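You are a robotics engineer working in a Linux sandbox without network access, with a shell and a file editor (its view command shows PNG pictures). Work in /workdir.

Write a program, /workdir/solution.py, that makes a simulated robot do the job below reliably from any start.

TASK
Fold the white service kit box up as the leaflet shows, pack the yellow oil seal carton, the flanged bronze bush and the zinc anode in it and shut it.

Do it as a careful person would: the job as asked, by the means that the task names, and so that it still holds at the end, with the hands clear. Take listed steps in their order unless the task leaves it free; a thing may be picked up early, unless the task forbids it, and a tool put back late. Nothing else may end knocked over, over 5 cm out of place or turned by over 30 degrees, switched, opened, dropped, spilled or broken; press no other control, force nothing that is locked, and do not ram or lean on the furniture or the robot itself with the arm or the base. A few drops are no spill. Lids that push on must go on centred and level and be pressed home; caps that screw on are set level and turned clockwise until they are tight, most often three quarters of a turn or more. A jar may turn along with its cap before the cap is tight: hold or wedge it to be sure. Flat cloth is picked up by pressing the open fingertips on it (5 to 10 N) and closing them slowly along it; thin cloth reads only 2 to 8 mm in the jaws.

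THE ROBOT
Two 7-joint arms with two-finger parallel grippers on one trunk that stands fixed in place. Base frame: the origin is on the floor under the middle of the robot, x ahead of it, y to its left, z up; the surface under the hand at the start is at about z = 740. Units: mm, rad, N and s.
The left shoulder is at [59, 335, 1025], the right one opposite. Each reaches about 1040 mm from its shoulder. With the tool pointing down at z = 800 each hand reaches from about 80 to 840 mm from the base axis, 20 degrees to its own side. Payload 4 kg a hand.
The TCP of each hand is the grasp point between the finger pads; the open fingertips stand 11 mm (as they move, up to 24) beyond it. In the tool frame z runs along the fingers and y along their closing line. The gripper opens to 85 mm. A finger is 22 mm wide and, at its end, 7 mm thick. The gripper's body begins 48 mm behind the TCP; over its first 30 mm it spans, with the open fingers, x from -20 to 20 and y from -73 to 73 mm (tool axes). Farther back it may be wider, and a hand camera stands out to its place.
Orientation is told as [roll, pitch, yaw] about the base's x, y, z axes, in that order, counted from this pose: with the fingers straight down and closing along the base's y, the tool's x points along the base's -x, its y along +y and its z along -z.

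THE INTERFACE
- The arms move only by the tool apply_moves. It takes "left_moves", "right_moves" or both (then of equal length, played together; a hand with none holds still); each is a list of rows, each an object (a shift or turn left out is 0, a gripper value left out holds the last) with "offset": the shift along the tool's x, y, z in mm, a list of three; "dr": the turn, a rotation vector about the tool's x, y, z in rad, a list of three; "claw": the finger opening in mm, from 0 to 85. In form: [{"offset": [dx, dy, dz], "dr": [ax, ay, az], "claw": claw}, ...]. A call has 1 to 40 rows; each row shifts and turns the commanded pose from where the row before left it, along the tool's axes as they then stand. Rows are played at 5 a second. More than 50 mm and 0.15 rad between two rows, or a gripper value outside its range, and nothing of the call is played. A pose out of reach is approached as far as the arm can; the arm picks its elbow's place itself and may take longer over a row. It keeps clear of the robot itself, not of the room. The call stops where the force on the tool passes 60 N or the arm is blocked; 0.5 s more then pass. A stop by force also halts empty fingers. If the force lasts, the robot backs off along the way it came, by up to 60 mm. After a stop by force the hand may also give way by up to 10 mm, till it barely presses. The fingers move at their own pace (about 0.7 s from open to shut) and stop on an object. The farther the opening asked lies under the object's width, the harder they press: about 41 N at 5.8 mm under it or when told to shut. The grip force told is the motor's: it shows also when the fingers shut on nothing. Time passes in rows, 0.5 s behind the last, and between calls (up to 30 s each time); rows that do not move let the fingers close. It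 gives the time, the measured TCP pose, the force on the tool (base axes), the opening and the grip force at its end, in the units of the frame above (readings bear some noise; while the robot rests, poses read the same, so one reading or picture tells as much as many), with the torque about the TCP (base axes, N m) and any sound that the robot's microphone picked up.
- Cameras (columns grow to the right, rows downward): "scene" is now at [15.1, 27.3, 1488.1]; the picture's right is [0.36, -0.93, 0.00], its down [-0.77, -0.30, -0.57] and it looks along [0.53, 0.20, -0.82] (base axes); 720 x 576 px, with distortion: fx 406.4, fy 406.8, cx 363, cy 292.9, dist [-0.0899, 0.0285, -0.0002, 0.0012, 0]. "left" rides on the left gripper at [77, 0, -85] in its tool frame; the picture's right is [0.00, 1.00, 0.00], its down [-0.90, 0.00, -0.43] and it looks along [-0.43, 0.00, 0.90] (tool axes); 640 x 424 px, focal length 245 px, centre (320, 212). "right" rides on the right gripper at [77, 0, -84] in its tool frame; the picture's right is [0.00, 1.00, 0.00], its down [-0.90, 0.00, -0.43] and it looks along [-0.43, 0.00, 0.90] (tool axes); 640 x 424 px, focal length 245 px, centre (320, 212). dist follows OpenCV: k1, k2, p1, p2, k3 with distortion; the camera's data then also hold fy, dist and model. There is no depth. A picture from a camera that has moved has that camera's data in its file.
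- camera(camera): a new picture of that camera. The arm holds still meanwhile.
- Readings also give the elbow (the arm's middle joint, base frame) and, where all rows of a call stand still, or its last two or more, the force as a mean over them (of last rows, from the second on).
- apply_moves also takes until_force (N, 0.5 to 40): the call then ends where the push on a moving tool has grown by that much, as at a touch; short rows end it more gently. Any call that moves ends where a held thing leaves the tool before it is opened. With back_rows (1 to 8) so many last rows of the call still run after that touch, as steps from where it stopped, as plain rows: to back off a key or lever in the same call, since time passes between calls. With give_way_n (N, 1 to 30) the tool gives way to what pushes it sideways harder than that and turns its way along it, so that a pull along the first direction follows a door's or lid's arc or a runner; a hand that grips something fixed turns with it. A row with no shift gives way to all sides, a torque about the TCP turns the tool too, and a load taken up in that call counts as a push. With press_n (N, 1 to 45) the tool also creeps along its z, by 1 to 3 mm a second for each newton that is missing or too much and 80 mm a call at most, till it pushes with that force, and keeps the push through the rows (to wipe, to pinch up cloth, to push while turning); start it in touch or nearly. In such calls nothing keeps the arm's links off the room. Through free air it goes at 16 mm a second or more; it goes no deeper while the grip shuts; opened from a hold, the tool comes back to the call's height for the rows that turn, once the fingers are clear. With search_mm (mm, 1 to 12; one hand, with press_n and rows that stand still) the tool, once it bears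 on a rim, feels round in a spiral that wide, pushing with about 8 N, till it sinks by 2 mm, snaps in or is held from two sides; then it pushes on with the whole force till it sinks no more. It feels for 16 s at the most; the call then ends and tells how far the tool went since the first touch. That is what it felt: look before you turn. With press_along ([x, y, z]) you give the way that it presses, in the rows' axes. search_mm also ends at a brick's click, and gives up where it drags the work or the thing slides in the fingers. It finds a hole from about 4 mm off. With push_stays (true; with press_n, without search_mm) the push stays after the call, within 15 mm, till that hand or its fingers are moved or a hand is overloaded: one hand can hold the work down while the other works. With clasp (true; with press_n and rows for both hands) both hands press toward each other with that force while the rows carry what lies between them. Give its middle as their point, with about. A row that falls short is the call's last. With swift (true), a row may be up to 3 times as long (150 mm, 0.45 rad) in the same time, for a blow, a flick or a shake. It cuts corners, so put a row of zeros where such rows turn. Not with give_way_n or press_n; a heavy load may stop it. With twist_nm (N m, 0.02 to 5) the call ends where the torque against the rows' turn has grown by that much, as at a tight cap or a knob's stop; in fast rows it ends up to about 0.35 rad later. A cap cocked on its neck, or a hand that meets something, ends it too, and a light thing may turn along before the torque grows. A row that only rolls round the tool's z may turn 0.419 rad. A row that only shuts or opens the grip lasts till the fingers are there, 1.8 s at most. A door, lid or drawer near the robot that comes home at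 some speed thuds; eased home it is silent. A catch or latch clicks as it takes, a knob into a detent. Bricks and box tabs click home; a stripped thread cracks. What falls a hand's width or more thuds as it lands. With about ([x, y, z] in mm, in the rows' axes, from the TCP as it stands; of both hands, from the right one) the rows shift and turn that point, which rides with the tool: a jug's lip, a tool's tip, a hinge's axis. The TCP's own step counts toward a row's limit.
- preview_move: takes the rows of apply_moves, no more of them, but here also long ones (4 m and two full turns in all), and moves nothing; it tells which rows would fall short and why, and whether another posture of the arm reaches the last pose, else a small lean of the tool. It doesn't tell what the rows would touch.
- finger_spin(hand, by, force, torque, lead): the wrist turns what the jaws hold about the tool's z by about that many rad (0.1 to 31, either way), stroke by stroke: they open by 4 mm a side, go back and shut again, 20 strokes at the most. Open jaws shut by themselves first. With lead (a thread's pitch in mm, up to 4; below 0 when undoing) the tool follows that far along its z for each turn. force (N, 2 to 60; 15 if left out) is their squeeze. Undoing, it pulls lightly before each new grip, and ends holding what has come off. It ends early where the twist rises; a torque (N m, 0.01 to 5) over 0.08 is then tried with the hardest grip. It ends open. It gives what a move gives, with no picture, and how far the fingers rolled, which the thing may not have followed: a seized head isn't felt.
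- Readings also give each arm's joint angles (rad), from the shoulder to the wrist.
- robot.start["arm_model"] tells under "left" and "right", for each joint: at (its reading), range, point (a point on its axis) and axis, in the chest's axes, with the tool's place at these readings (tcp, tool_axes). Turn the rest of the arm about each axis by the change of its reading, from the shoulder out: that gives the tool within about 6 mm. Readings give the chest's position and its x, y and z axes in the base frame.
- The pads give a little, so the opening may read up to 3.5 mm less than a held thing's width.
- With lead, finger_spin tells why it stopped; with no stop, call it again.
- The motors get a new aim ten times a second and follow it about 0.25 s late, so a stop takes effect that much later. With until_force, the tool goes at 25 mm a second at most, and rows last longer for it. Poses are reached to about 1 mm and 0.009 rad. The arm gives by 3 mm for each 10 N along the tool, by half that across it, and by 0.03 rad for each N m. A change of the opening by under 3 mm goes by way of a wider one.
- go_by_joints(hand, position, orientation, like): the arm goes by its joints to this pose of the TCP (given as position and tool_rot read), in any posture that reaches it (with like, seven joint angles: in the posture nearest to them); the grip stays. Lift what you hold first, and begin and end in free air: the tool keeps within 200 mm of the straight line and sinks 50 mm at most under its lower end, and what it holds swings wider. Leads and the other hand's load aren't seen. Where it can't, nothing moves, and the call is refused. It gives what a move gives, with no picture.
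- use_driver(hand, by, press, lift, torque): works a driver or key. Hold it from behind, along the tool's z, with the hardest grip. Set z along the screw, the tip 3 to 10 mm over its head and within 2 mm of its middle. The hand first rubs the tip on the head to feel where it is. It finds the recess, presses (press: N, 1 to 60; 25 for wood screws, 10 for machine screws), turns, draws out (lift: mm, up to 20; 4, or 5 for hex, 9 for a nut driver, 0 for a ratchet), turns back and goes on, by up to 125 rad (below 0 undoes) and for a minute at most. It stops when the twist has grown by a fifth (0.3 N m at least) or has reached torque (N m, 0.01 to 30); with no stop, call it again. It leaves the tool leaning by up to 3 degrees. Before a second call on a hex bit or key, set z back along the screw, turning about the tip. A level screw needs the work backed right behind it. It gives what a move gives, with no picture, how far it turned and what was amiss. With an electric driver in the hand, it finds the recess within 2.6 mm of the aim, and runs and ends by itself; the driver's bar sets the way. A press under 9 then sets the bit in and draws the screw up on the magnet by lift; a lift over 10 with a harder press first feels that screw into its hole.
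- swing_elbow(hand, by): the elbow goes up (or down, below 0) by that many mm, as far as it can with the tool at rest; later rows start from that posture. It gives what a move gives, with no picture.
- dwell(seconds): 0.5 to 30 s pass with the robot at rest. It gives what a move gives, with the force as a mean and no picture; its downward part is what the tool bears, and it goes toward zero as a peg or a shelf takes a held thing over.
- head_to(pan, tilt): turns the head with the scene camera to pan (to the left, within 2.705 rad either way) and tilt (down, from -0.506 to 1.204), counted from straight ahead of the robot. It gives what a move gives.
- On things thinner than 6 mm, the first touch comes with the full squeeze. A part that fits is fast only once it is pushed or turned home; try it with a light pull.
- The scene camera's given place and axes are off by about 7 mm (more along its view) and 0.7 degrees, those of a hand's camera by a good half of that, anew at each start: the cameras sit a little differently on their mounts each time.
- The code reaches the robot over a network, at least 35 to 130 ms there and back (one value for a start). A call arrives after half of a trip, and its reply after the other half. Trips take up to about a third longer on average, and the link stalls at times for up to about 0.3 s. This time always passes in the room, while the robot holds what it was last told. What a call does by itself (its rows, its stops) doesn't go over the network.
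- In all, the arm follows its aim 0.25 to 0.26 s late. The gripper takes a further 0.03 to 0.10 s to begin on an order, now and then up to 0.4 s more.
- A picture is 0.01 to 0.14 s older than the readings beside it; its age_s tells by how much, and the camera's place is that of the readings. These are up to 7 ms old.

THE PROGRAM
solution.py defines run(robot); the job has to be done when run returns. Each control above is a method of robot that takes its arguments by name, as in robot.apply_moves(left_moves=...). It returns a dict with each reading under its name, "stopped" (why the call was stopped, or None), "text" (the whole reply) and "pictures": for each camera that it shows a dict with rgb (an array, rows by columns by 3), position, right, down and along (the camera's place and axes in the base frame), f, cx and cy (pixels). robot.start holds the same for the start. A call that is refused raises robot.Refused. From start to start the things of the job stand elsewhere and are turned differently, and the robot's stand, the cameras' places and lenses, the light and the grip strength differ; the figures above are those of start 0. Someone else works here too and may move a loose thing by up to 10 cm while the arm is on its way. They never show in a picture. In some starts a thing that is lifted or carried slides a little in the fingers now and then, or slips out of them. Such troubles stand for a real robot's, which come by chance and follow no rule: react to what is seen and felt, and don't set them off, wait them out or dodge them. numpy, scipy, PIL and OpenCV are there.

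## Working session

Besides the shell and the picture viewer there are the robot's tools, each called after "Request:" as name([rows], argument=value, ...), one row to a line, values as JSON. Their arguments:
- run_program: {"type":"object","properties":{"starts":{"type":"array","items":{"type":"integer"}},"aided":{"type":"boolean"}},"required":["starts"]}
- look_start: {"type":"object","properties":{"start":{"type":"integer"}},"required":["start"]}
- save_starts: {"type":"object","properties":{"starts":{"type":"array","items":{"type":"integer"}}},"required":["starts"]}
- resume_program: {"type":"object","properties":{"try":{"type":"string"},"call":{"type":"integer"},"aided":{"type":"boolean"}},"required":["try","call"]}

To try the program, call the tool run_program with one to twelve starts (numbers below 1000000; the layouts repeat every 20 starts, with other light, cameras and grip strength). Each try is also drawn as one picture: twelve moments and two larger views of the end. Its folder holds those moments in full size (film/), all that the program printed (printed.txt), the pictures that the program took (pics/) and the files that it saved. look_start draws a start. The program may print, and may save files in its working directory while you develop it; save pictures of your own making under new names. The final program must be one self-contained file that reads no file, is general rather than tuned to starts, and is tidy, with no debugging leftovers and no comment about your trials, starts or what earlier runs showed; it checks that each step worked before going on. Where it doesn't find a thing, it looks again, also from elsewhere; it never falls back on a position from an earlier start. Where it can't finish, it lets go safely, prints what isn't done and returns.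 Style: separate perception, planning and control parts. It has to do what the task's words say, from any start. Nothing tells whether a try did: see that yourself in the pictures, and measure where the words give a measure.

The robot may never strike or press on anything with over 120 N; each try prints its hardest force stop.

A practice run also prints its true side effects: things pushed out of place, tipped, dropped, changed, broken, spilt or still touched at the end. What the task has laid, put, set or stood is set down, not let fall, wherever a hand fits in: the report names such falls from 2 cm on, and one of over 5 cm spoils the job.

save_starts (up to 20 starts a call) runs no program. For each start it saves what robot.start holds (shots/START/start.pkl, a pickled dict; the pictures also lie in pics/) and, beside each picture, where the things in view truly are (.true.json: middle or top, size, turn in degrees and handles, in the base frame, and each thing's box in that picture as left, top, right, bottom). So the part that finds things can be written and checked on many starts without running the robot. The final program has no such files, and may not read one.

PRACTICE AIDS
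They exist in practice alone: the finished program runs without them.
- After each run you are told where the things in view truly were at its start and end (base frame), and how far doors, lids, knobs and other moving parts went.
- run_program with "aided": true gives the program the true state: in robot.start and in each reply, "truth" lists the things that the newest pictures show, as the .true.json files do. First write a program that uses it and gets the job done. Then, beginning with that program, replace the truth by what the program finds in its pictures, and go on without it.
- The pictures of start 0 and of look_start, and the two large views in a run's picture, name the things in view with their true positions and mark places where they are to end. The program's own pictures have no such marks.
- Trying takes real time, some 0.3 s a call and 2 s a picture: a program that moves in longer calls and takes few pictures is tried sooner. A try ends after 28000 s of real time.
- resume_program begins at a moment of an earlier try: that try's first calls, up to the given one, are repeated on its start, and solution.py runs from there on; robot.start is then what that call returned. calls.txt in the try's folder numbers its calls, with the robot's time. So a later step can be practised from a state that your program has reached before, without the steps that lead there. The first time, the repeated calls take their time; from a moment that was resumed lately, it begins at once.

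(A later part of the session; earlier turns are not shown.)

Request:
resume_program(try="runs/013_start8", call=36, aided=true)

```text
start 8: the program ran to its end; ended at 135 s after 32 calls; force stops 0; side effects: none; picture: runs/015_start8/film.png
truly, at the start (base frame, mm): white service kit box middle [449.0, 151.0, 741.0], turned -91.0 degrees; yellow oil seal carton middle [484.0, -127.0, 753.0], turned -95.0 degrees; white service kit box inside top [450.0, 151.0, 743.0], turned -91.0 degrees; flanged bronze bush middle [402.0, -119.0, 755.0], turned -95.0 degrees; zinc anode middle [323.0, -112.0, 753.0], turned -95.0 degrees; orange towel middle [630.0, -391.0, 761.0]; white service kit box back wall middle [534.0, 149.0, 741.0], turned to -0.0 degrees (shut 90.0, open 0.0); white service kit box lid middle [615.0, 147.0, 741.0], turned to -0.0 degrees (shut 90.0, open 0.0); white service kit box left back ear middle [537.0, 271.0, 741.0], turned to 0.0 degrees (shut 90.0, open 0.0); white service kit box left side middle [452.0, 274.0, 741.0], turned to 0.0 degrees (shut 90.0, open 0.0); white service kit box left lid wing middle [620.0, 259.0, 741.0], turned to 0.0 degrees (shut 90.0, open 0.0); white service kit box right back ear middle [531.0, 26.0, 741.0], turned to 0.0 degrees (shut 90.0, open 0.0); white service kit box front wall middle [363.0, 153.0, 741.0], turned to -0.0 degrees (shut 90.0, open 0.0); white service kit box right side middle [446.0, 28.0, 741.0], turned to 0.0 degrees (shut 90.0, open 0.0); white service kit box right lid wing middle [615.0, 34.0, 741.0], turned to 0.0 degrees (shut 90.0, open 0.0); white service kit box lid flap middle [691.0, 145.0, 741.0], turned to 0.0 degrees (shut 90.0, open 0.0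)
truly, at the end (base frame, mm): white service kit box middle [450.0, 152.0, 742.0], turned -91.0 degrees; yellow oil seal carton middle [484.0, -127.0, 753.0], turned -95.0 degrees; white service kit box inside top [452.0, 152.0, 743.0], turned -91.0 degrees; flanged bronze bush middle [402.0, -119.0, 755.0], turned -95.0 degrees; zinc anode middle [323.0, -112.0, 753.0], turned -95.0 degrees; white service kit box left back ear middle [538.0, 271.0, 748.0], turned to 0.1 degrees (shut 90.0, open 0.0); white service kit box right front ear middle [384.0, 68.0, 772.0], turned to 83.7 degrees (shut 90.0, open 0.0); white service kit box left side middle [453.0, 274.0, 748.0], turned to 17.6 degrees (shut 90.0, open 0.0); white service kit box back wall middle [536.0, 150.0, 742.0], turned to -0.0 degrees (shut 90.0, open 0.0); white service kit box right side middle [447.0, 42.0, 761.0], turned to 66.0 degrees (shut 90.0, open 0.0); white service kit box right back ear middle [511.0, 62.0, 771.0], turned to 82.7 degrees (shut 90.0, open 0.0); white service kit box left lid wing middle [622.0, 260.0, 742.0], turned to 0.0 degrees (shut 90.0, open 0.0); white service kit box lid middle [616.0, 148.0, 742.0], turned to -0.0 degrees (shut 90.0, open 0.0); white service kit box left front ear middle [365.0, 276.0, 748.0], turned to -0.0 degrees (shut 90.0, open 0.0); white service kit box front wall middle [364.0, 154.0, 742.0], turned to 0.0 degrees (shut 90.0, open 0.0); white service kit box wall top middle [339.0, 155.0, 742.0], turned to 0.0 degrees (shut 90.0, open 0.0)
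truly, parts that move: white service kit box back wall turns from 90 (shut) to 0 (open) degrees: -0 at the start, -0 to 0.2 on the way, -0 at the end; white service kit box lid turns from 90 (shut) to 0 (open) degrees: -0 at the start, -0.1 to -0 on the way, -0 at the end; white service kit box left back ear turns from 90 (shut) to 0 (open) degrees: 0 at the start, 0 to 0.1 on the way, 0.1 at the end; white service kit box left side turns from 90 (shut) to 0 (open) degrees: 0 at the start, 0 to 17.7 on the way, 17.6 at the end; white service kit box left lid wing turns from 90 (shut) to 0 (open) degrees: 0 at the start, 0 to 0 on the way, 0 at the end; white service kit box right back ear turns from 90 (shut) to 0 (open) degrees: 0 at the start, -0.1 to 149.2 on the way, 82.7 at the end; white service kit box front wall turns from 90 (shut) to 0 (open) degrees: -0 at the start, -0 to 0.1 on the way, 0 at the end; white service kit box right side turns from 90 (shut) to 0 (open) degrees: 0 at the start, 0 to 134.1 on the way, 66 at the end
frame [449. 151. 740.] -1.0 0 741.0
hold t=100.4 | l [29 11  3] e[ 1  0 13] F[-5  2 27] w0 
lift t=109.0 | r [-120   -3   74] e[-1 -2  2] F[1 0 0] w0 
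     LS=18 RBE=83 RFE=84 RS=66 | [449.0, 151.0, 741.0] -1.0 0
   resync right
     LS=18 RBE=83 RFE=84 RS=66 | [449.0, 151.0, 741.0] -1.0 0
up t=115.6 | r [-80   1  78] e[ 1  1 -2] F[0 0 0] w0 
     LS=18 RBE=83 RFE=84 RS=66 | [449.0, 151.0, 741.0] -1.0 0
over t=118.5 | r [-51   1  81] e[-25   1  32] F[0 0 0] w0 ['right hand out of reach, approached as far as the arm can: row 6 (row 6: the arm would meet the other arm; short by 7.0 mm and 0.0 rad)']
   resync right
     LS=18 RBE=83 RFE=84 RS=66 | [450.0, 151.0, 741.0] -1.0 0
     LS=18 RBE=83 RFE=84 RS=66 | [450.0, 151.0, 741.0] -1.0 0
open t=121.0 | r [-46   0  46] e[ 0  0 -1] F[0 0 0] w40 
     LS=18 RBE=83 RFE=84 RS=66 | [450.0, 151.0, 741.0] -1.0 0
     LS=18 RBE=83 RFE=84 RS=66 | [450.0, 151.0, 741.0] -1.0 0
i10 t=122.4 | r [-46   0  37] e[ 0  0 -1] F[-1  0  1] w40 
     LS=18 RBE=83 RFE=84 RS=66 | [450.0, 151.0, 741.0] -1.0 0
i30 t=123.6 | r [-47   0  26] e[ 0  0 -1] F[0 0 0] w37 
     LS=18 RBE=83 RFE=84 RS=66 | [450.0, 151.0, 741.0] -1.0 0
i45 t=124.6 | r [-49  -1  20] e[ 0 -1 -1] F[ 0  0 -1] w33 
     LS=18 RBE=83 RFE=84 RS=66 | [450.0, 151.0, 741.0] -1.0 0
i60 t=125.6 | r [-53  -1  16] e[ 0 -1  0] F[-1 -1  1] w26 
     LS=18 RBE=83 RFE=84 RS=66 | [450.0, 151.0, 741.0] -1.0 0
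i70 t=126.6 | r [-56  -1  13] e[-1 -1  0] F[1 0 0] w21 
     LS=18 RBE=83 RFE=84 RS=66 | [450.0, 151.0, 741.0] -1.0 0
i80 t=127.7 | r [-57  -1  13] e[ 1 -1  0] F[-1 -1  0] w16 
     LS=18 RBE=83 RFE=84 RS=66 | [450.0, 151.0, 741.0] -1.0 0
i90 t=128.7 | r [-60   0  12] e[1 0 0] F[0 0 0] w10 
     LS=18 RBE=83 RFE=84 RS=66 | [450.0, 151.0, 741.0] -1.0 0
pinch t=130.5 | r [-60   0  12] e[1 0 0] F[0 0 1] w2 
     LS=18 RBE=83 RFE=84 RS=66 | [450.0, 151.0, 741.0] -1.0 0
     LS=18 RBE=83 RFE=84 RS=66 | [450.0, 151.0, 741.0] -1.0 0
off t=132.9 | r [-59  -1  72] e[ 1 -1  2] F[0 0 1] w30 
     LS=18 RBE=83 RFE=84 RS=66 | [450.0, 151.0, 741.0] -1.0 0
 t=134.4 | l [ 41  61 119] e[ 1  1 -1] F[ 0 -1  0] w0 | r [ -41 -121  152] e[-1 -1  2] F[0 0 0] w0 
     LS=18 RBE=83 RFE=84 RS=66 | [450.0, 152.0, 742.0] -1.0 0
```

```bash
cd /workdir; ls; ls runs; cat dev/base1.py; cat dev/steps1.py; cat dev/steps2.py; tail -40 solution.py
```

```text
dev
pics
runs
shots
solution.py
start0
002_start6
003_start8
004_start8
005_start8
006_start8
007_start8
008_start8
009_start8
010_start8
011_start8
012_start8
013_start8
014_start8
015_start8
import numpy as np, cv2, json, pickle
from scipy.spatial.transform import Rotation as Rot
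np.set_printoptions(precision=1,suppress=True,linewidth=200)
R0=np.diag([-1.,1.,-1.])
def rpy(r,p,y): return Rot.from_euler('xyz',[r,p,y]).as_matrix()@R0
def Rx(d): return Rot.from_euler('x',d,degrees=True).as_matrix()
def Ry(d): return Rot.from_euler('y',d,degrees=True).as_matrix()
def Rz(d): return Rot.from_euler('z',d,degrees=True).as_matrix()
def ext(w): return np.sqrt(57.5**2-(37-(85.4-w)/2)**2)-33
PFX='white service kit box'
class Bot:
    def __init__(s,robot):
        s.r=robot; s.last=robot.start; s.cmd={}; s.w={}; s.T={}
        s.O=np.zeros(3); s.B=np.eye(3)
        for h in ('left','right'): s.sync(h); s.w[h]=s.last[h+'_gripper_width']
        s.take(robot.start)
    def take(s,r):
        t=r.get('truth')
        if t is None: return
        if isinstance(t,dict): t=t.get('things',[])
        for x in t: s.T[x['name']]=x
        s.now={x['name'].replace(PFX,'').strip():x['now'] for x in t if 'now' in x}
    def frame(s):
        b=s.T[PFX]; s.O=np.array([b['centre'][0],b['centre'][1],740.]); s.B=Rz(b['yaw']+90)
        print('frame',s.O,b['yaw']+90,b['tilt'],b['centre'][2])
    def sync(s,h): s.cmd[h]=s.pose(h)
    def pose(s,h): return np.array(s.last[h+'_position'],float), rpy(*s.last[h+'_tool_rot'])
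    def tip(s,h):
        p,R=s.pose(h); return (p+R[:,2]*ext(max(0,s.last[h+'_gripper_width']))-s.O)@s.B
    def F(s,h): return np.array(s.last[h+'_force'])@s.B
    def P(s,q,Q=np.eye(3),w=0,off=(0,0,0)):
        """tip point q (box frame), Q turn from pointing down, w opening, off: point in the tool frame from the tips' middle"""
        R=s.B@Q@R0
        return (s.O+s.B@np.array(q,float)-R@(np.array([0,0,ext(w)])+np.array(off,float)),R,w)
    def go(s,left=None,right=None,step=40,ang=0.12,tag='',quiet=False,**kw):
        W={h:(w if isinstance(w,list) else [w]) for h,w in (('left',left),('right',right)) if w is not None}
        N=max(len(w) for w in W.values()); rows={h:[] for h in W}
        for k in range(N):
            n=1; seg={}
            for h,w in W.items():
                q,Q,c=w[min(k,len(w)-1)]; p,R=s.cmd[h]
                rv=Rot.from_matrix(R.T@Q).as_rotvec(); seg[h]=(q-p,rv,c)
                n=max(n,int(np.ceil(max(np.linalg.norm(q-p)/step,np.linalg.norm(rv)/ang)-1e-6)))
            for h,(d,rv,c) in seg.items():
                p,R=s.cmd[h]
                for i in range(n):
                    row={'offset':(R.T@d/n).tolist(),'dr':(rv/n).tolist()}
                    if c is not None: row['claw']=float(c); s.w[h]=c
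                    rows[h].append(row); R=R@Rot.from_rotvec(rv/n).as_matrix()
                s.cmd[h]=(p+d,R)
        n=len(next(iter(rows.values())))
        for i in range(0,n,40):
            s.last=s.r.apply_moves(**{h+'_moves':r[i:i+40] for h,r in rows.items()},**kw); s.take(s.last)
            if s.last['stopped']: break
        if not quiet: s.show(tag,W)
        if s.last['stopped'] or 'press_n' in kw:
            for h in W: s.sync(h)
        for h in W:
            if np.linalg.norm(s.pose(h)[0]-s.cmd[h][0])>3.5 and np.linalg.norm(s.F(h))<2.5: print('   resync',h); s.sync(h)
        return s.last
    def show(s,tag,W=('left','right')):
        o=f"{tag} t={s.last['t']}"
        for h in W: o+=f" | {h[0]} {s.tip(h).round().astype(int)} e{((s.pose(h)[0]-s.cmd[h][0])@s.B).round().astype(int)} F{s.F(h).round().astype(int)} w{s.last[h+'_gripper_width']:.0f}"
        ex=[l for l in s.last['text'].split('\n') if not l.startswith(('left_','right_','t:','chest','head')) and 'joints allow' not in l]
        print(o,[e[:150] for e in ex] or '')
    def cam(s,*cs):
        for c in cs:
            r=s.r.camera(camera=c); s.take(r)
        return r
    def ang(s,tag=''):
        sh=lambda k:''.join(w[0] for w in k.split()).upper() if ' ' in k else k
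        print('   ',tag,' '.join(f"{sh(k)}={v:.0f}" for k,v in sorted(s.now.items()) if abs(v)>=1.5), '|',s.T[PFX]['centre'],s.T[PFX]['yaw']+90,s.T[PFX]['tilt'])
    def dwell(s,t): s.last=s.r.dwell(seconds=t); s.take(s.last)
U=np.array([1.,0,0]); V=np.array([0,1.,0]); Z=np.array([0,0,1.])
KL,KZ=1.4,2.3
def give(f): return np.array([f[0]/KL,f[1]/KL,f[2]/KZ])
def cs(a): return np.cos(np.radians(a)),np.sin(np.radians(a))
TIP=np.array([[x,y,z] for x in (-11,11) for y,z in ((-6,0),(6,0),(-11.5,6),(11.5,6))],float)
def support(n,Q): return np.max(-(TIP@Q.T)@n)
SG={'left':1,'right':-1}; OTHER={'left':'right','right':'left'}
def hold(b,h,q,Q,depth=10):
    q=np.array(q,float)
    b.go(**{h:[b.P([q[0],q[1],14],Q)]},quiet=True)
    b.go(**{h:[b.P([q[0],q[1],-depth],Q)]},step=8,tag='hold')
def edge_path(b,hinge,o,r,Q,half,top,N=10,T=3.6,da=4):
    W=[]
    for a in [0,0]+list(np.arange(da,top+0.1,da)):
        c,s=cs(a); e=c*o+s*Z; n=-s*o+c*Z
        f=-N*e+T*min(1,a/12)*n
        W.append(b.P(hinge+r*e-1.3*n+half*o+give(f)-(0.8*Z if a==0 else 0),Q))
    return W
def push_pt(hinge,o,r,Q,a,d=13,T=3.4,wide=11.5):
    c,s=cs(a); e=c*o+s*Z; n=-s*o+c*Z
    if a<=90: p=hinge+r*e-1.3*n+wide*o-d*Z
    else:
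        p=hinge+(r-d)*e-1.3*n; p=p+wide*o*min(1,max(0,(150-a)/30+0.0)) if False else p+wide*o
        p=p-n*(support(-n,Q)-wide*s)*1.0 if False else p
        p=p-n*((p-hinge)@n+1.3+support(-n,Q))
    return p+give(T*n)
def fold_side(b,h,top=135):
    s=SG[h]; o=s*V; hinge=np.array([0,s*101.6,1.3]); Q=np.eye(3); P=b.P
    b.go(**{h:[P(o*160+Z*12,Q)]},quiet=True)
    b.go(**{h:[P(o*156+Z*-1,Q)]},step=7,quiet=True)
    b.go(**{h:edge_path(b,hinge,o,43.1,Q,6,60)},step=5,tag='lift'); b.ang()
    b.go(**{h:[P(o*138+Z*46,Q),P(o*160+Z*40,Q),P(o*160+Z*10,Q)]},step=15,quiet=True); b.ang()
    W=[P(push_pt(hinge,o,43.1,Q,a),Q) for a in range(30,top+1,7)]
    b.go(**{h:W+[W[-1]]*12},step=9,tag='over'); b.ang()
    b.go(**{h:[P(push_pt(hinge,o,43.1,Q,a),Q) for a in (120,100,80,65)]+[P(o*135+Z*70,Q)]},step=20,quiet=True); b.ang()
def ear_pt(s,f,phi,al,Q,r=36,sh=24):
    o=s*V; c,sn=cs(al); e=c*o+sn*Z; n=-sn*o+c*Z
    cp,sp=cs(phi); d=f*U*cp+n*sp; m=-f*U*sp+n*cp
    p=np.array([f*60.6,s*101.6,1.3])+sh*e+r*d-1.3*m
    mh=m-Z*m[2]; k=np.linalg.norm(mh); mh/=k
    return p-mh*support(-m,Q)/k+give(1.4*m)
def fold_ear(b,h,f,top=155):
    s=SG[h]; Q=np.eye(3); P=b.P
    p0=np.array([f*98,s*128,22.])
    b.go(**{h:[P(p0+Z*45,Q),P(p0,Q)]},step=30,quiet=True)
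    W=[P(ear_pt(s,f,p,np.interp(p,[0,30,90,150],[82,90,80,72]),Q),Q) for p in np.linspace(0,top,16)]
    b.go(**{h:W+[W[-1]]*12},step=12,tag='ear'); b.ang()
    q=ear_pt(s,f,top-25,76,Q)
    b.go(**{h:[P(q,Q),P(q+Z*45,Q)]},step=20,quiet=True); b.ang()
def sides_ears(b):
    P=b.P
    b.go(left=P([0,50,100],Rx(-10)),right=P([0,-160,100]),quiet=True)
    hold(b,'left',[0,50],Rx(-10)); b.cam('scene')
    fold_side(b,'right')
    b.go(left=[P([0,50,30],Rx(-10)),P([0,160,70])],right=[P([0,-135,70]),P([0,-45,70],Rx(10))],quiet=True)
    hold(b,'right',[0,-45],Rx(10))
    fold_side(b,'left')
    fold_ear(b,'left',-1); b.cam('scene'); fold_ear(b,'left',1)
    b.go(left=[P([0,100,70]),P([0,100,70]),P([0,45,70],Rx(-10))],right=[P([0,-45,70],Rx(10)),P([0,-135,70]),P([0,-135,70])],quiet=True)
    hold(b,'left',[0,45],Rx(-10))
    fold_ear(b,'right',1); fold_ear(b,'right',-1)
    b.go(left=[P([0,45,70],Rx(-10)),P([60,120,200])],right=[P([-20,-100,70]),P([60,-120,200])],quiet=True)
    b.cam('scene','left','right'); b.ang()
def chain(a,t,i,r):
    """point on the outer face of the inner wall, and its inward normal"""
    p=np.array([-64.1,0,1.3])
    for L,g in ((43.1,a),(7,a+t),(r,a+t+i)):
        c,s=cs(g); p=p+L*(-c*U+s*Z); n=s*U+c*Z
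    return p-1.3*n,n
def front(b):
    P=b.P; Q=Rz(-90); H=Ry(28)@Rz(90); hinge=np.array([-64.1,0,1.3]); o=-U
    b.go(left=[P([28,10,90],H)],right=[P([-175,0,90],Q)],quiet=True)
    hold(b,'left',[28,10],H); b.cam('scene')
    b.go(right=[P(o*172+Z*12,Q)],quiet=True)
    b.go(right=[P(o*168+Z*-1,Q)],step=7,quiet=True)
    b.go(right=edge_path(b,hinge,o,92,Q,6,56,T=2.8,da=3),step=6,tag='lift'); b.ang()
    b.go(right=[P(o*135+Z*85,Q),P(o*175+Z*70,Q),P(o*175+Z*20,Q)],step=20,quiet=True); b.ang()
    W=[P(push_pt(hinge,o,92,Q,a,T=3),Q) for a in range(22,91,8)]
    b.go(right=W,step=12,tag='up'); b.ang()
    W=[]
    for t in range(10,75,8):
        p,n=chain(90,t,10,32); W.append(P(p+n*0-n*support(-n,Q)+give(6*n)-0*U,Q))
    b.go(right=W,step=8,tag='over'); b.ang(); b.cam('scene','left','right'); b.ang()
    def pin(i,F=7):
        p,n=chain(90,90,i,32); w=p[0]+66
        return P(p-U*w/2+give(F*n)*[0,0,1],Q,w)
    b.go(right=[pin(-8)]*4,step=8,tag='open'); b.ang(); b.cam('scene','left'); b.ang()
    for i in (10,30,45,60,70,80,90):
        b.go(right=[pin(i)]*2,step=8,tag=f'i{i}'); b.ang()
    b.go(right=[P([-60.6,0,12],Q,3)]*5,step=8,tag='pinch'); b.ang(); b.cam('scene','left'); b.ang()
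    b.go(right=[P([-60.6,0,12],Q,30)]*3+[P([-60.6,0,70],Q,30)],tag='off'); b.ang()
    b.go(left=[P([0,50,30],Rx(-10)),P([0,160,70])],right=[P([0,-135,70]),P([0,-45,70],Rx(10))],quiet=True)
    hold(b,'right',[0,-45],Rx(10))
    fold_side(b,'left')
    fold_ear(b,'left',-1); b.cam('scene'); fold_ear(b,'left',1)
    b.go(left=[P([0,100,70]),P([0,100,70]),P([0,45,70],Rx(-10))],right=[P([0,-45,70],Rx(10)),P([0,-135,70]),P([0,-135,70])],quiet=True)
    hold(b,'left',[0,45],Rx(-10))
    fold_ear(b,'right',1); fold_ear(b,'right',-1)
    b.go(left=[P([0,45,70],Rx(-10)),P([60,120,200])],right=[P([-20,-100,70]),P([60,-120,200])],quiet=True)
    b.cam('scene','left','right'); b.ang()
def chain(a,t,i,r):
    """point on the outer face of the inner wall, and its inward normal"""
    p=np.array([-64.1,0,1.3])
    for L,g in ((43.1,a),(7,a+t),(r,a+t+i)):
        c,s=cs(g); p=p+L*(-c*U+s*Z); n=s*U+c*Z
    return p-1.3*n,n
def front(b):
    P=b.P; Q=Rz(-90); H=Ry(28)@Rz(90); hinge=np.array([-64.1,0,1.3]); o=-U
    b.go(left=[P([28,10,90],H)],right=[P([-175,0,90],Q)],quiet=True)
    hold(b,'left',[28,10],H); b.cam('scene')
    b.go(right=[P(o*172+Z*12,Q)],quiet=True)
    b.go(right=[P(o*168+Z*-1,Q)],step=7,quiet=True)
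    b.go(right=edge_path(b,hinge,o,92,Q,6,56,T=2.8,da=3),step=6,tag='lift'); b.ang()
    b.go(right=[P(o*135+Z*85,Q),P(o*175+Z*70,Q),P(o*175+Z*20,Q)],step=20,quiet=True); b.ang()
    W=[P(push_pt(hinge,o,92,Q,a,T=3),Q) for a in range(22,91,8)]
    b.go(right=W,step=12,tag='up'); b.ang()
    W=[]
    for t in range(10,75,8):
        p,n=chain(90,t,10,32); W.append(P(p+n*0-n*support(-n,Q)+give(6*n)-0*U,Q))
    b.go(right=W,step=8,tag='over'); b.ang(); b.cam('scene','left','right'); b.ang()
    def pin(i,F=7):
        p,n=chain(90,90,i,32); w=p[0]+66
        return P(p-U*w/2+give(F*n)*[0,0,1],Q,w)
    b.go(right=[pin(-8)]*4,step=8,tag='open'); b.ang(); b.cam('scene','left'); b.ang()
    for i in (10,30,45,60,70,80,90):
        b.go(right=[pin(i)]*2,step=8,tag=f'i{i}'); b.ang()
    b.go(right=[P([-60.6,0,12],Q,3)]*5,step=8,tag='pinch'); b.ang(); b.cam('scene','left'); b.ang()
    b.go(right=[P([-60.6,0,12],Q,30)]*3+[P([-60.6,0,70],Q,30)],tag='off'); b.ang()
def run(robot):
    b=Bot(robot); b.cam('scene'); b.frame(); front(b)
    b.go(left=[b.P([40,60,120],Ry(28)@Rz(90))],right=[b.P([-40,-120,150],Rz(-90))]); b.cam('scene','left','right'); b.ang()
```

```bash
cd /workdir; cat dev/geo.py dev/v.py dev/p.sh; cat runs/015_start8/printed.txt | cut -c1-260 | head -80; cat shots/8/pics/000_scene.true.json | head -c 5000
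```

```text
import numpy as np, cv2, json, pickle
def load_pic(base):
    d=json.load(open(base+'.json')); d={k:(np.array(v) if isinstance(v,list) else v) for k,v in d.items()}
    d['rgb']=cv2.imread(base+'.png')[:,:,::-1].copy(); return d
def KD(p):
    K=np.array([[p['f'],0,p['cx']],[0,p.get('fy',p['f']),p['cy']],[0,0,1.]]); D=np.array(p.get('dist',np.zeros(5)),float); return K,D
def Rc(p): return np.array([p['right'],p['down'],p['along']],float)
def proj(p,X):
    X=np.asarray(X,float).reshape(-1,3); c=(X-p['position'])@Rc(p).T
    K,D=KD(p); x=c[:,0]/c[:,2]; y=c[:,1]/c[:,2]; r2=x*x+y*y
    k=1+D[0]*r2+D[1]*r2*r2+D[4]*r2**3
    xd=x*k+2*D[2]*x*y+D[3]*(r2+2*x*x); yd=y*k+D[2]*(r2+2*y*y)+2*D[3]*x*y
    return np.stack([K[0,0]*xd+K[0,2],K[1,1]*yd+K[1,2]],1)
def back(p,uv,z):
    K,D=KD(p); n=cv2.undistortPoints(np.asarray(uv,float).reshape(-1,1,2),K,D).reshape(-1,2)
    d=np.c_[n,np.ones(len(n))]@Rc(p); return p['position']+d*((z-p['position'][2])/d[:,2])[:,None]
def ortho(p,O,ex,ey,W,H,res):
    u,v=np.meshgrid((np.arange(W)-W/2)*res,(np.arange(H)-H/2)*res)
    X=np.array(O,float)+u[...,None]*np.array(ex,float)+v[...,None]*np.array(ey,float)
    m=proj(p,X).reshape(H,W,2).astype(np.float32)
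    return cv2.remap(p['rgb'],m[...,0],m[...,1],cv2.INTER_CUBIC)
#!/usr/bin/env python3
"""v.py RUN name[:x0,y0,x1,y1[:scale]] ... -> pics/o.png"""
import sys,glob,cv2,numpy as np
a=sys.argv[1:]
runs=sorted(glob.glob('/workdir/runs/*')); run=runs[-1] if a[0]=='-' else [r for r in runs if r.split('/')[-1].startswith(a[0])][0]
ims=[]; cols=3
for n in a[1:]:
    if n.startswith('c='): cols=int(n[2:]); continue
    p=n.split(':'); fs=sorted(glob.glob(f'{run}/pics/{p[0]}*.png')+glob.glob(f'{run}/{p[0]}*.png'))
    for f in fs:
        im=cv2.imread(f)
        if 'scene' not in f and '/pics/' in f: im=im[::-1,::-1]
        if len(p)>1 and p[1]: x0,y0,x1,y1=map(int,p[1].split(',')); im=im[y0:y1,x0:x1]
        if len(p)>2: im=cv2.resize(im,None,fx=float(p[2]),fy=float(p[2]),interpolation=cv2.INTER_CUBIC if float(p[2])>1 else cv2.INTER_AREA)
        im=im.copy(); cv2.putText(im,f.split('/')[-1][:-4],(3,14),0,0.5,(0,255,255),1); ims.append(im)
H=max(i.shape[0] for i in ims); W=max(i.shape[1] for i in ims); cols=min(cols,len(ims))
out=np.zeros((H*((len(ims)+cols-1)//cols),W*cols,3),np.uint8)
for k,i in enumerate(ims): out[k//cols*H:k//cols*H+i.shape[0],k%cols*W:k%cols*W+i.shape[1]]=i
cv2.imwrite('/workdir/pics/o.png',out); print(run,out.shape)
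#!/bin/bash
cat $(ls -d /workdir/runs/* | tail -1)/printed.txt | sed 's/right /R/g; s/left /L/g; s/back /b/g; s/front /f/g'
frame [449. 151. 740.] -1.0 0 741.0
hold t=100.4 | l [29 11  3] e[ 1  0 13] F[-5  2 27] w0 
lift t=109.0 | r [-120   -3   74] e[-1 -2  2] F[1 0 0] w0 
     LS=18 RBE=83 RFE=84 RS=66 | [449.0, 151.0, 741.0] -1.0 0
   resync right
     LS=18 RBE=83 RFE=84 RS=66 | [449.0, 151.0, 741.0] -1.0 0
up t=115.6 | r [-80   1  78] e[ 1  1 -2] F[0 0 0] w0 
     LS=18 RBE=83 RFE=84 RS=66 | [449.0, 151.0, 741.0] -1.0 0
over t=118.5 | r [-51   1  81] e[-25   1  32] F[0 0 0] w0 ['right hand out of reach, approached as far as the arm can: row 6 (row 6: the arm would meet the other arm; short by 7.0 mm and 0.0 rad)']
   resync right
     LS=18 RBE=83 RFE=84 RS=66 | [450.0, 151.0, 741.0] -1.0 0
     LS=18 RBE=83 RFE=84 RS=66 | [450.0, 151.0, 741.0] -1.0 0
open t=121.0 | r [-46   0  46] e[ 0  0 -1] F[0 0 0] w40 
     LS=18 RBE=83 RFE=84 RS=66 | [450.0, 151.0, 741.0] -1.0 0
     LS=18 RBE=83 RFE=84 RS=66 | [450.0, 151.0, 741.0] -1.0 0
i10 t=122.4 | r [-46   0  37] e[ 0  0 -1] F[-1  0  1] w40 
     LS=18 RBE=83 RFE=84 RS=66 | [450.0, 151.0, 741.0] -1.0 0
i30 t=123.6 | r [-47   0  26] e[ 0  0 -1] F[0 0 0] w37 
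     LS=18 RBE=83 RFE=84 RS=66 | [450.0, 151.0, 741.0] -1.0 0
i45 t=124.6 | r [-49  -1  20] e[ 0 -1 -1] F[ 0  0 -1] w33 
     LS=18 RBE=83 RFE=84 RS=66 | [450.0, 151.0, 741.0] -1.0 0
i60 t=125.6 | r [-53  -1  16] e[ 0 -1  0] F[-1 -1  1] w26 
     LS=18 RBE=83 RFE=84 RS=66 | [450.0, 151.0, 741.0] -1.0 0
i70 t=126.6 | r [-56  -1  13] e[-1 -1  0] F[1 0 0] w21 
     LS=18 RBE=83 RFE=84 RS=66 | [450.0, 151.0, 741.0] -1.0 0
i80 t=127.7 | r [-57  -1  13] e[ 1 -1  0] F[-1 -1  0] w16 
     LS=18 RBE=83 RFE=84 RS=66 | [450.0, 151.0, 741.0] -1.0 0
i90 t=128.7 | r [-60   0  12] e[1 0 0] F[0 0 0] w10 
     LS=18 RBE=83 RFE=84 RS=66 | [450.0, 151.0, 741.0] -1.0 0
pinch t=130.5 | r [-60   0  12] e[1 0 0] F[0 0 1] w2 
     LS=18 RBE=83 RFE=84 RS=66 | [450.0, 151.0, 741.0] -1.0 0
     LS=18 RBE=83 RFE=84 RS=66 | [450.0, 151.0, 741.0] -1.0 0
off t=132.9 | r [-59  -1  72] e[ 1 -1  2] F[0 0 1] w30 
     LS=18 RBE=83 RFE=84 RS=66 | [450.0, 151.0, 741.0] -1.0 0
 t=134.4 | l [ 41  61 119] e[ 1  1 -1] F[ 0 -1  0] w0 | r [ -41 -121  152] e[-1 -1  2] F[0 0 0] w0 
     LS=18 RBE=83 RFE=84 RS=66 | [450.0, 152.0, 742.0] -1.0 0
{"time_s": 0.0, "things": [{"name": "white service kit box", "centre": [449.0, 151.0, 741.0], "size": [203.0, 128.0, 3.0], "yaw": -91.0, "tilt": 0, "foot_top_z": [740.0, 743.0], "box": [239, 303, 330, 353]}, {"name": "yellow oil seal carton", "centre": [484.0, -127.0, 753.0], "size": [54.0, 54.0, 18.0], "yaw": -95.0, "tilt": 0, "foot_top_z": [744.0, 762.0], "box": [390, 295, 414, 318]}, {"name": "white service kit box inside", "top": [450.0, 151.0, 743.0], "size": [176.0, 91.0], "yaw": -91.0}, {"name": "flanged bronze bush", "centre": [402.0, -119.0, 755.0], "size": [42.0, 40.0, 22.0], "yaw": -95.0, "tilt": 0, "foot_top_z": [744.0, 766.0], "box": [394, 327, 412, 347]}, {"name":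 "zinc anode", "centre": [323.0, -112.0, 753.0], "size": [56.0, 30.0, 18.0], "yaw": -95.0, "tilt": 0, "foot_top_z": [744.0, 762.0], "box": [390, 361, 417, 378]}, {"name": "orange towel", "centre": [630.0, -391.0, 761.0], "corners": [[551.0, -468.0, 754.0], [689.0, -467.0, 768.0], [735.0, -320.0, 752.0], [647.0, -283.0, 741.0]], "top_z": 795.0, "box": [450, 228, 530, 286]}, {"name": "white service kit box back wall", "centre": [534.0, 149.0, 741.0], "moves": "turns", "axis": [-0.03, -1.0, 0.0], "pivot": [513.0, 149.0, 741.0], "now": -0.0, "shut_open": [90.0, 0.0], "box": [246, 288, 330, 305]}, {"name": "white service kit box lid", "centre": [615.0, 147.0, 741.0], "moves": "turns", "axis": [-0.03, -1.0, 0.0], "pivot": [556.0, 148.0, 741.0], "now": -0.0, "shut_open": [90.0, 0.0], "box": [251, 253, 329, 291]}, {"name": "white service kit box left back ear", "centre": [537.0, 271.0, 741.0], "handles": [[555.0, 262.0, 741.0]], "moves": "turns", "axis": [-0.03, -1.0, 0.0], "pivot": [512.0, 273.0, 741.0], "now": 0.0, "shut_open": [90.0, 0.0], "box": [230, 289, 248, 307]}, {"name": "white service kit box left side", "centre": [452.0, 274.0, 741.0], "moves": "turns", "axis": [1.0, -0.03, 0.0], "pivot": [451.0, 252.0, 741.0], "now": 0.0, "shut_open": [90.0, 0.0], "box": [220, 306, 247, 353]}, {"name": "white service kit box left lid wing", "centre": [620.0, 259.0, 741.0], "handles": [[630.0, 270.0, 741.0]], "moves": "turns", "axis": [1.0, -0.03, 0.0], "pivot": [617.0, 244.0, 741.0], "now": 0.0, "shut_open": [90.0, 0.0], "box": [239, 257, 257, 289]}, {"name": "white service kit box right back ear", "centre": [531.0, 26.0, 741.0], "handles": [[549.0, 29.0, 741.0]], "moves": "turns", "axis": [-0.03, -1.0, 0.0], "pivot": [506.0, 26.0, 741.0], "now": 0.0, "shut_open": [90.0, 0.0], "box":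 [330, 287, 346, 304]}, {"name": "white service kit box front wall", "centre": [363.0, 153.0, 741.0], "moves": "turns", "axis": [0.03, 1.0, 0.0], "pivot": [385.0, 152.0, 741.0], "now": -0.0, "shut_open": [90.0, 0.0], "box": [235, 350, 329, 373]}, {"name": "white service kit box right side", "centre": [446.0, 28.0, 741.0], "moves": "turns", "axis": [-1.0, 0.03, 0.0], "pivot": [446.0, 49.0, 741.0], "now": 0.0, "shut_open": [90.0, 0.0], "box": [328, 303, 347, 350]}, {"name": "white service kit box right lid wing", "centre": [615.0, 34.0, 741.0], "handles": [[624.0, 22.0, 741.0]], "moves": "turns", "axis": [-1.0, 0.03, 0.0], "pivot": [612.0, 50.0, 741.0], "now": 0.0, "shut_open": [90.0, 0.0], "box": [328, 255, 342, 287]}, {"name": "white service kit box lid flap", "centre": [691.0, 145.0, 741.0], "handles": [[701.0, 144.0, 741.0]], "moves": "turns", "axis": [-0.03, -1.0, 0.0], "pivot": [674.0, 145.0, 741.0], "now": 0.0, "shut_open": [90.0, 0.0], "box": [258, 244, 327, 255]}]}
```

```bash
cd /workdir; ls runs/002_start6/pics runs/015_start8 runs/015_start8/pics runs/015_start8/film pics; cat runs/013_start8/printed.txt | cut -c1-200; cat runs/015_start8/calls.txt | head -20
```

```text
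pics:
leaf.png
leaf2.png
m0.png
m12.png
m18.png
m6.png
o.png

runs/002_start6/pics:
000_left.json
000_left.png
000_right.json
000_right.png
000_scene.json
000_scene.png
002_left.json
002_left.png
004_left.json
004_left.png
007_left.json
007_left.png
009_left.json
009_left.png
011_left.json
011_left.png
014_left.json
014_left.png
016_left.json
016_left.png
018_left.json
018_left.png
021_left.json
021_left.png
023_left.json
023_left.png
025_left.json
025_left.png
027_left.json
027_left.png
030_left.json
030_left.png
032_left.json
032_left.png
035_left.json
035_left.png
037_left.json
037_left.png
039_left.json
039_left.png
041_left.json
041_left.png
044_left.json
044_left.png
046_left.json
046_left.png

runs/015_start8:
calls.txt
film
film.png
pics
printed.txt
solution.py

runs/015_start8/film:
00_0s.png
01_13s.png
02_28s.png
03_44s.png
04_65s.png
05_79s.png
06_94s.png
07_100s.png
08_116s.png
09_121s.png
10_131s.png
11_135s.png

runs/015_start8/pics:
049_scene.json
049_scene.png
054_scene.json
054_scene.png
063_scene.json
063_scene.png
064_left.json
064_left.png
065_right.json
065_right.png
067_scene.json
067_scene.png
068_left.json
068_left.png
078_scene.json
078_scene.png
079_left.json
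079_left.png
082_scene.json
082_scene.png
083_left.json
083_left.png
084_right.json
084_right.png
frame [449. 151. 740.] -1.0 0 741.0
hold t=5.6 | l tip[-0.1 50.9  2.2] err[-0.3  0.9 12.3] F[-6.5  2.2 30.8] w0.0 
lift t=13.3 | r tip[   0.8 -128.6   36.5] err[ 0.7 -3.9  1.5] F[ 0.4 -7.4  5.6] w0.0 
     right side=59 | box [449.0, 151.0, 741.0] -1.0 0
     right side=26 | box [449.0, 151.0, 741.0] -1.0 0
over t=21.7 | r tip[  0.7 -88.1  21.9] err[0.5 0.2 2.2] F[ 0.9 -1.1  3.2] w0.0 
     right side=134 | box [449.0, 151.0, 741.0] -1.0 0
     right side=74 | box [449.0, 151.0, 741.0] -1.0 0
hold t=29.0 | r tip[  1.3 -44.3   2.5] err[ 1.1  0.6 12.5] F[-2.2 -5.3 19.8] w0.0 
lift t=35.4 | l tip[ -0.5 128.4  36.8] err[-0.4  3.7  1.8] F[-1.8  5.2  3.8] w0.0 
     left side=59 right side=74 | box [449.0, 151.0, 741.0] -1.0 0
     left side=26 right side=74 | box [449.0, 151.0, 741.0] -1.0 0
over t=43.6 | l tip[-0.  87.8 21.5] err[-0.  -0.5  1.8] F[0.2 1.  3.8] w0.0 
     left back ear=-1 left front ear=-1 left side=135 right side=74 | box [449.0, 151.0, 741.0] -1.0 0
     left back ear=-1 left front ear=-1 left side=74 right side=74 | box [449.0, 151.0, 741.0] -1.0 0
ear t=53.6 | l tip[-34.   82.2  30.9] err[-0.  -0.   1.9] F[-0.1 -0.5  0.8] w0.0 
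     left back ear=-1 left front ear=148 left side=67 right side=74 | box [449.0, 151.0, 741.0] -1.0 0
     left back ear=-1 left front ear=82 left side=67 right side=74 | box [449.0, 151.0, 741.0] -1.0 0
ear t=63.6 | l tip[33.8 83.3 30.2] err[-0.3  1.1  1.2] F[ 0.4 -0.4 -0.5] w0.0 
     left back ear=151 left front ear=82 left side=67 right side=74 | box [449.0, 151.0, 741.0] -1.0 0
     left back ear=84 left front ear=82 left side=66 right side=74 | box [449.0, 152.0, 741.0] -1.0 0
hold t=69.4 | l tip[-0.2 46.   2.1] err[-0.3  0.9 12.2] F[-5.7  2.3 29.3] w0.0 
ear t=77.4 | r tip[ 33.5 -83.5  30. ] err[-0.5 -1.3  1. ] F[-0.2 -0.2  0.8] w0.0 
     left back ear=84 left front ear=82 left side=66 right back ear=150 right side=66 | box [449.0, 151.0, 741.0] -1.0 0
     left back ear=84 left front ear=82 left side=66 right back ear=84 right side=66 | box [449.0, 151.0, 741.0] -1.0 0
ear t=87.3 | r tip[-33.6 -82.   28.5] err[ 0.4  0.2 -0.5] F[-0.6  0.1  0.5] w0.0 
     left back ear=84 left front ear=82 left side=66 right back ear=84 right front ear=150 right side=67 | box [450.0, 151.0, 741.0] -1.0 0
     left back ear=84 left front ear=82 left side=66 right back ear=84 right front ear=84 right side=66 | box [450.0, 151.0, 741.0] -1.0 0
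     left back ear=84 left front ear=82 left side=66 right back ear=84 right front ear=84 right side=66 | box [450.0, 151.0, 741.0] -1.0 0
1 3.2 s apply_moves
2 4.4 s apply_moves
3 5.6 s apply_moves
4 5.7 s camera
5 7.7 s apply_moves
6 8.7 s apply_moves
7 13.1 s apply_moves
8 14.9 s apply_moves
9 21.3 s apply_moves
10 24.0 s apply_moves
11 26.2 s apply_moves
12 28.0 s apply_moves
13 29.1 s apply_moves
14 30.9 s apply_moves
15 31.9 s apply_moves
16 36.3 s apply_moves
17 38.0 s apply_moves
18 44.4 s apply_moves
19 46.5 s apply_moves
20 49.1 s apply_moves
```

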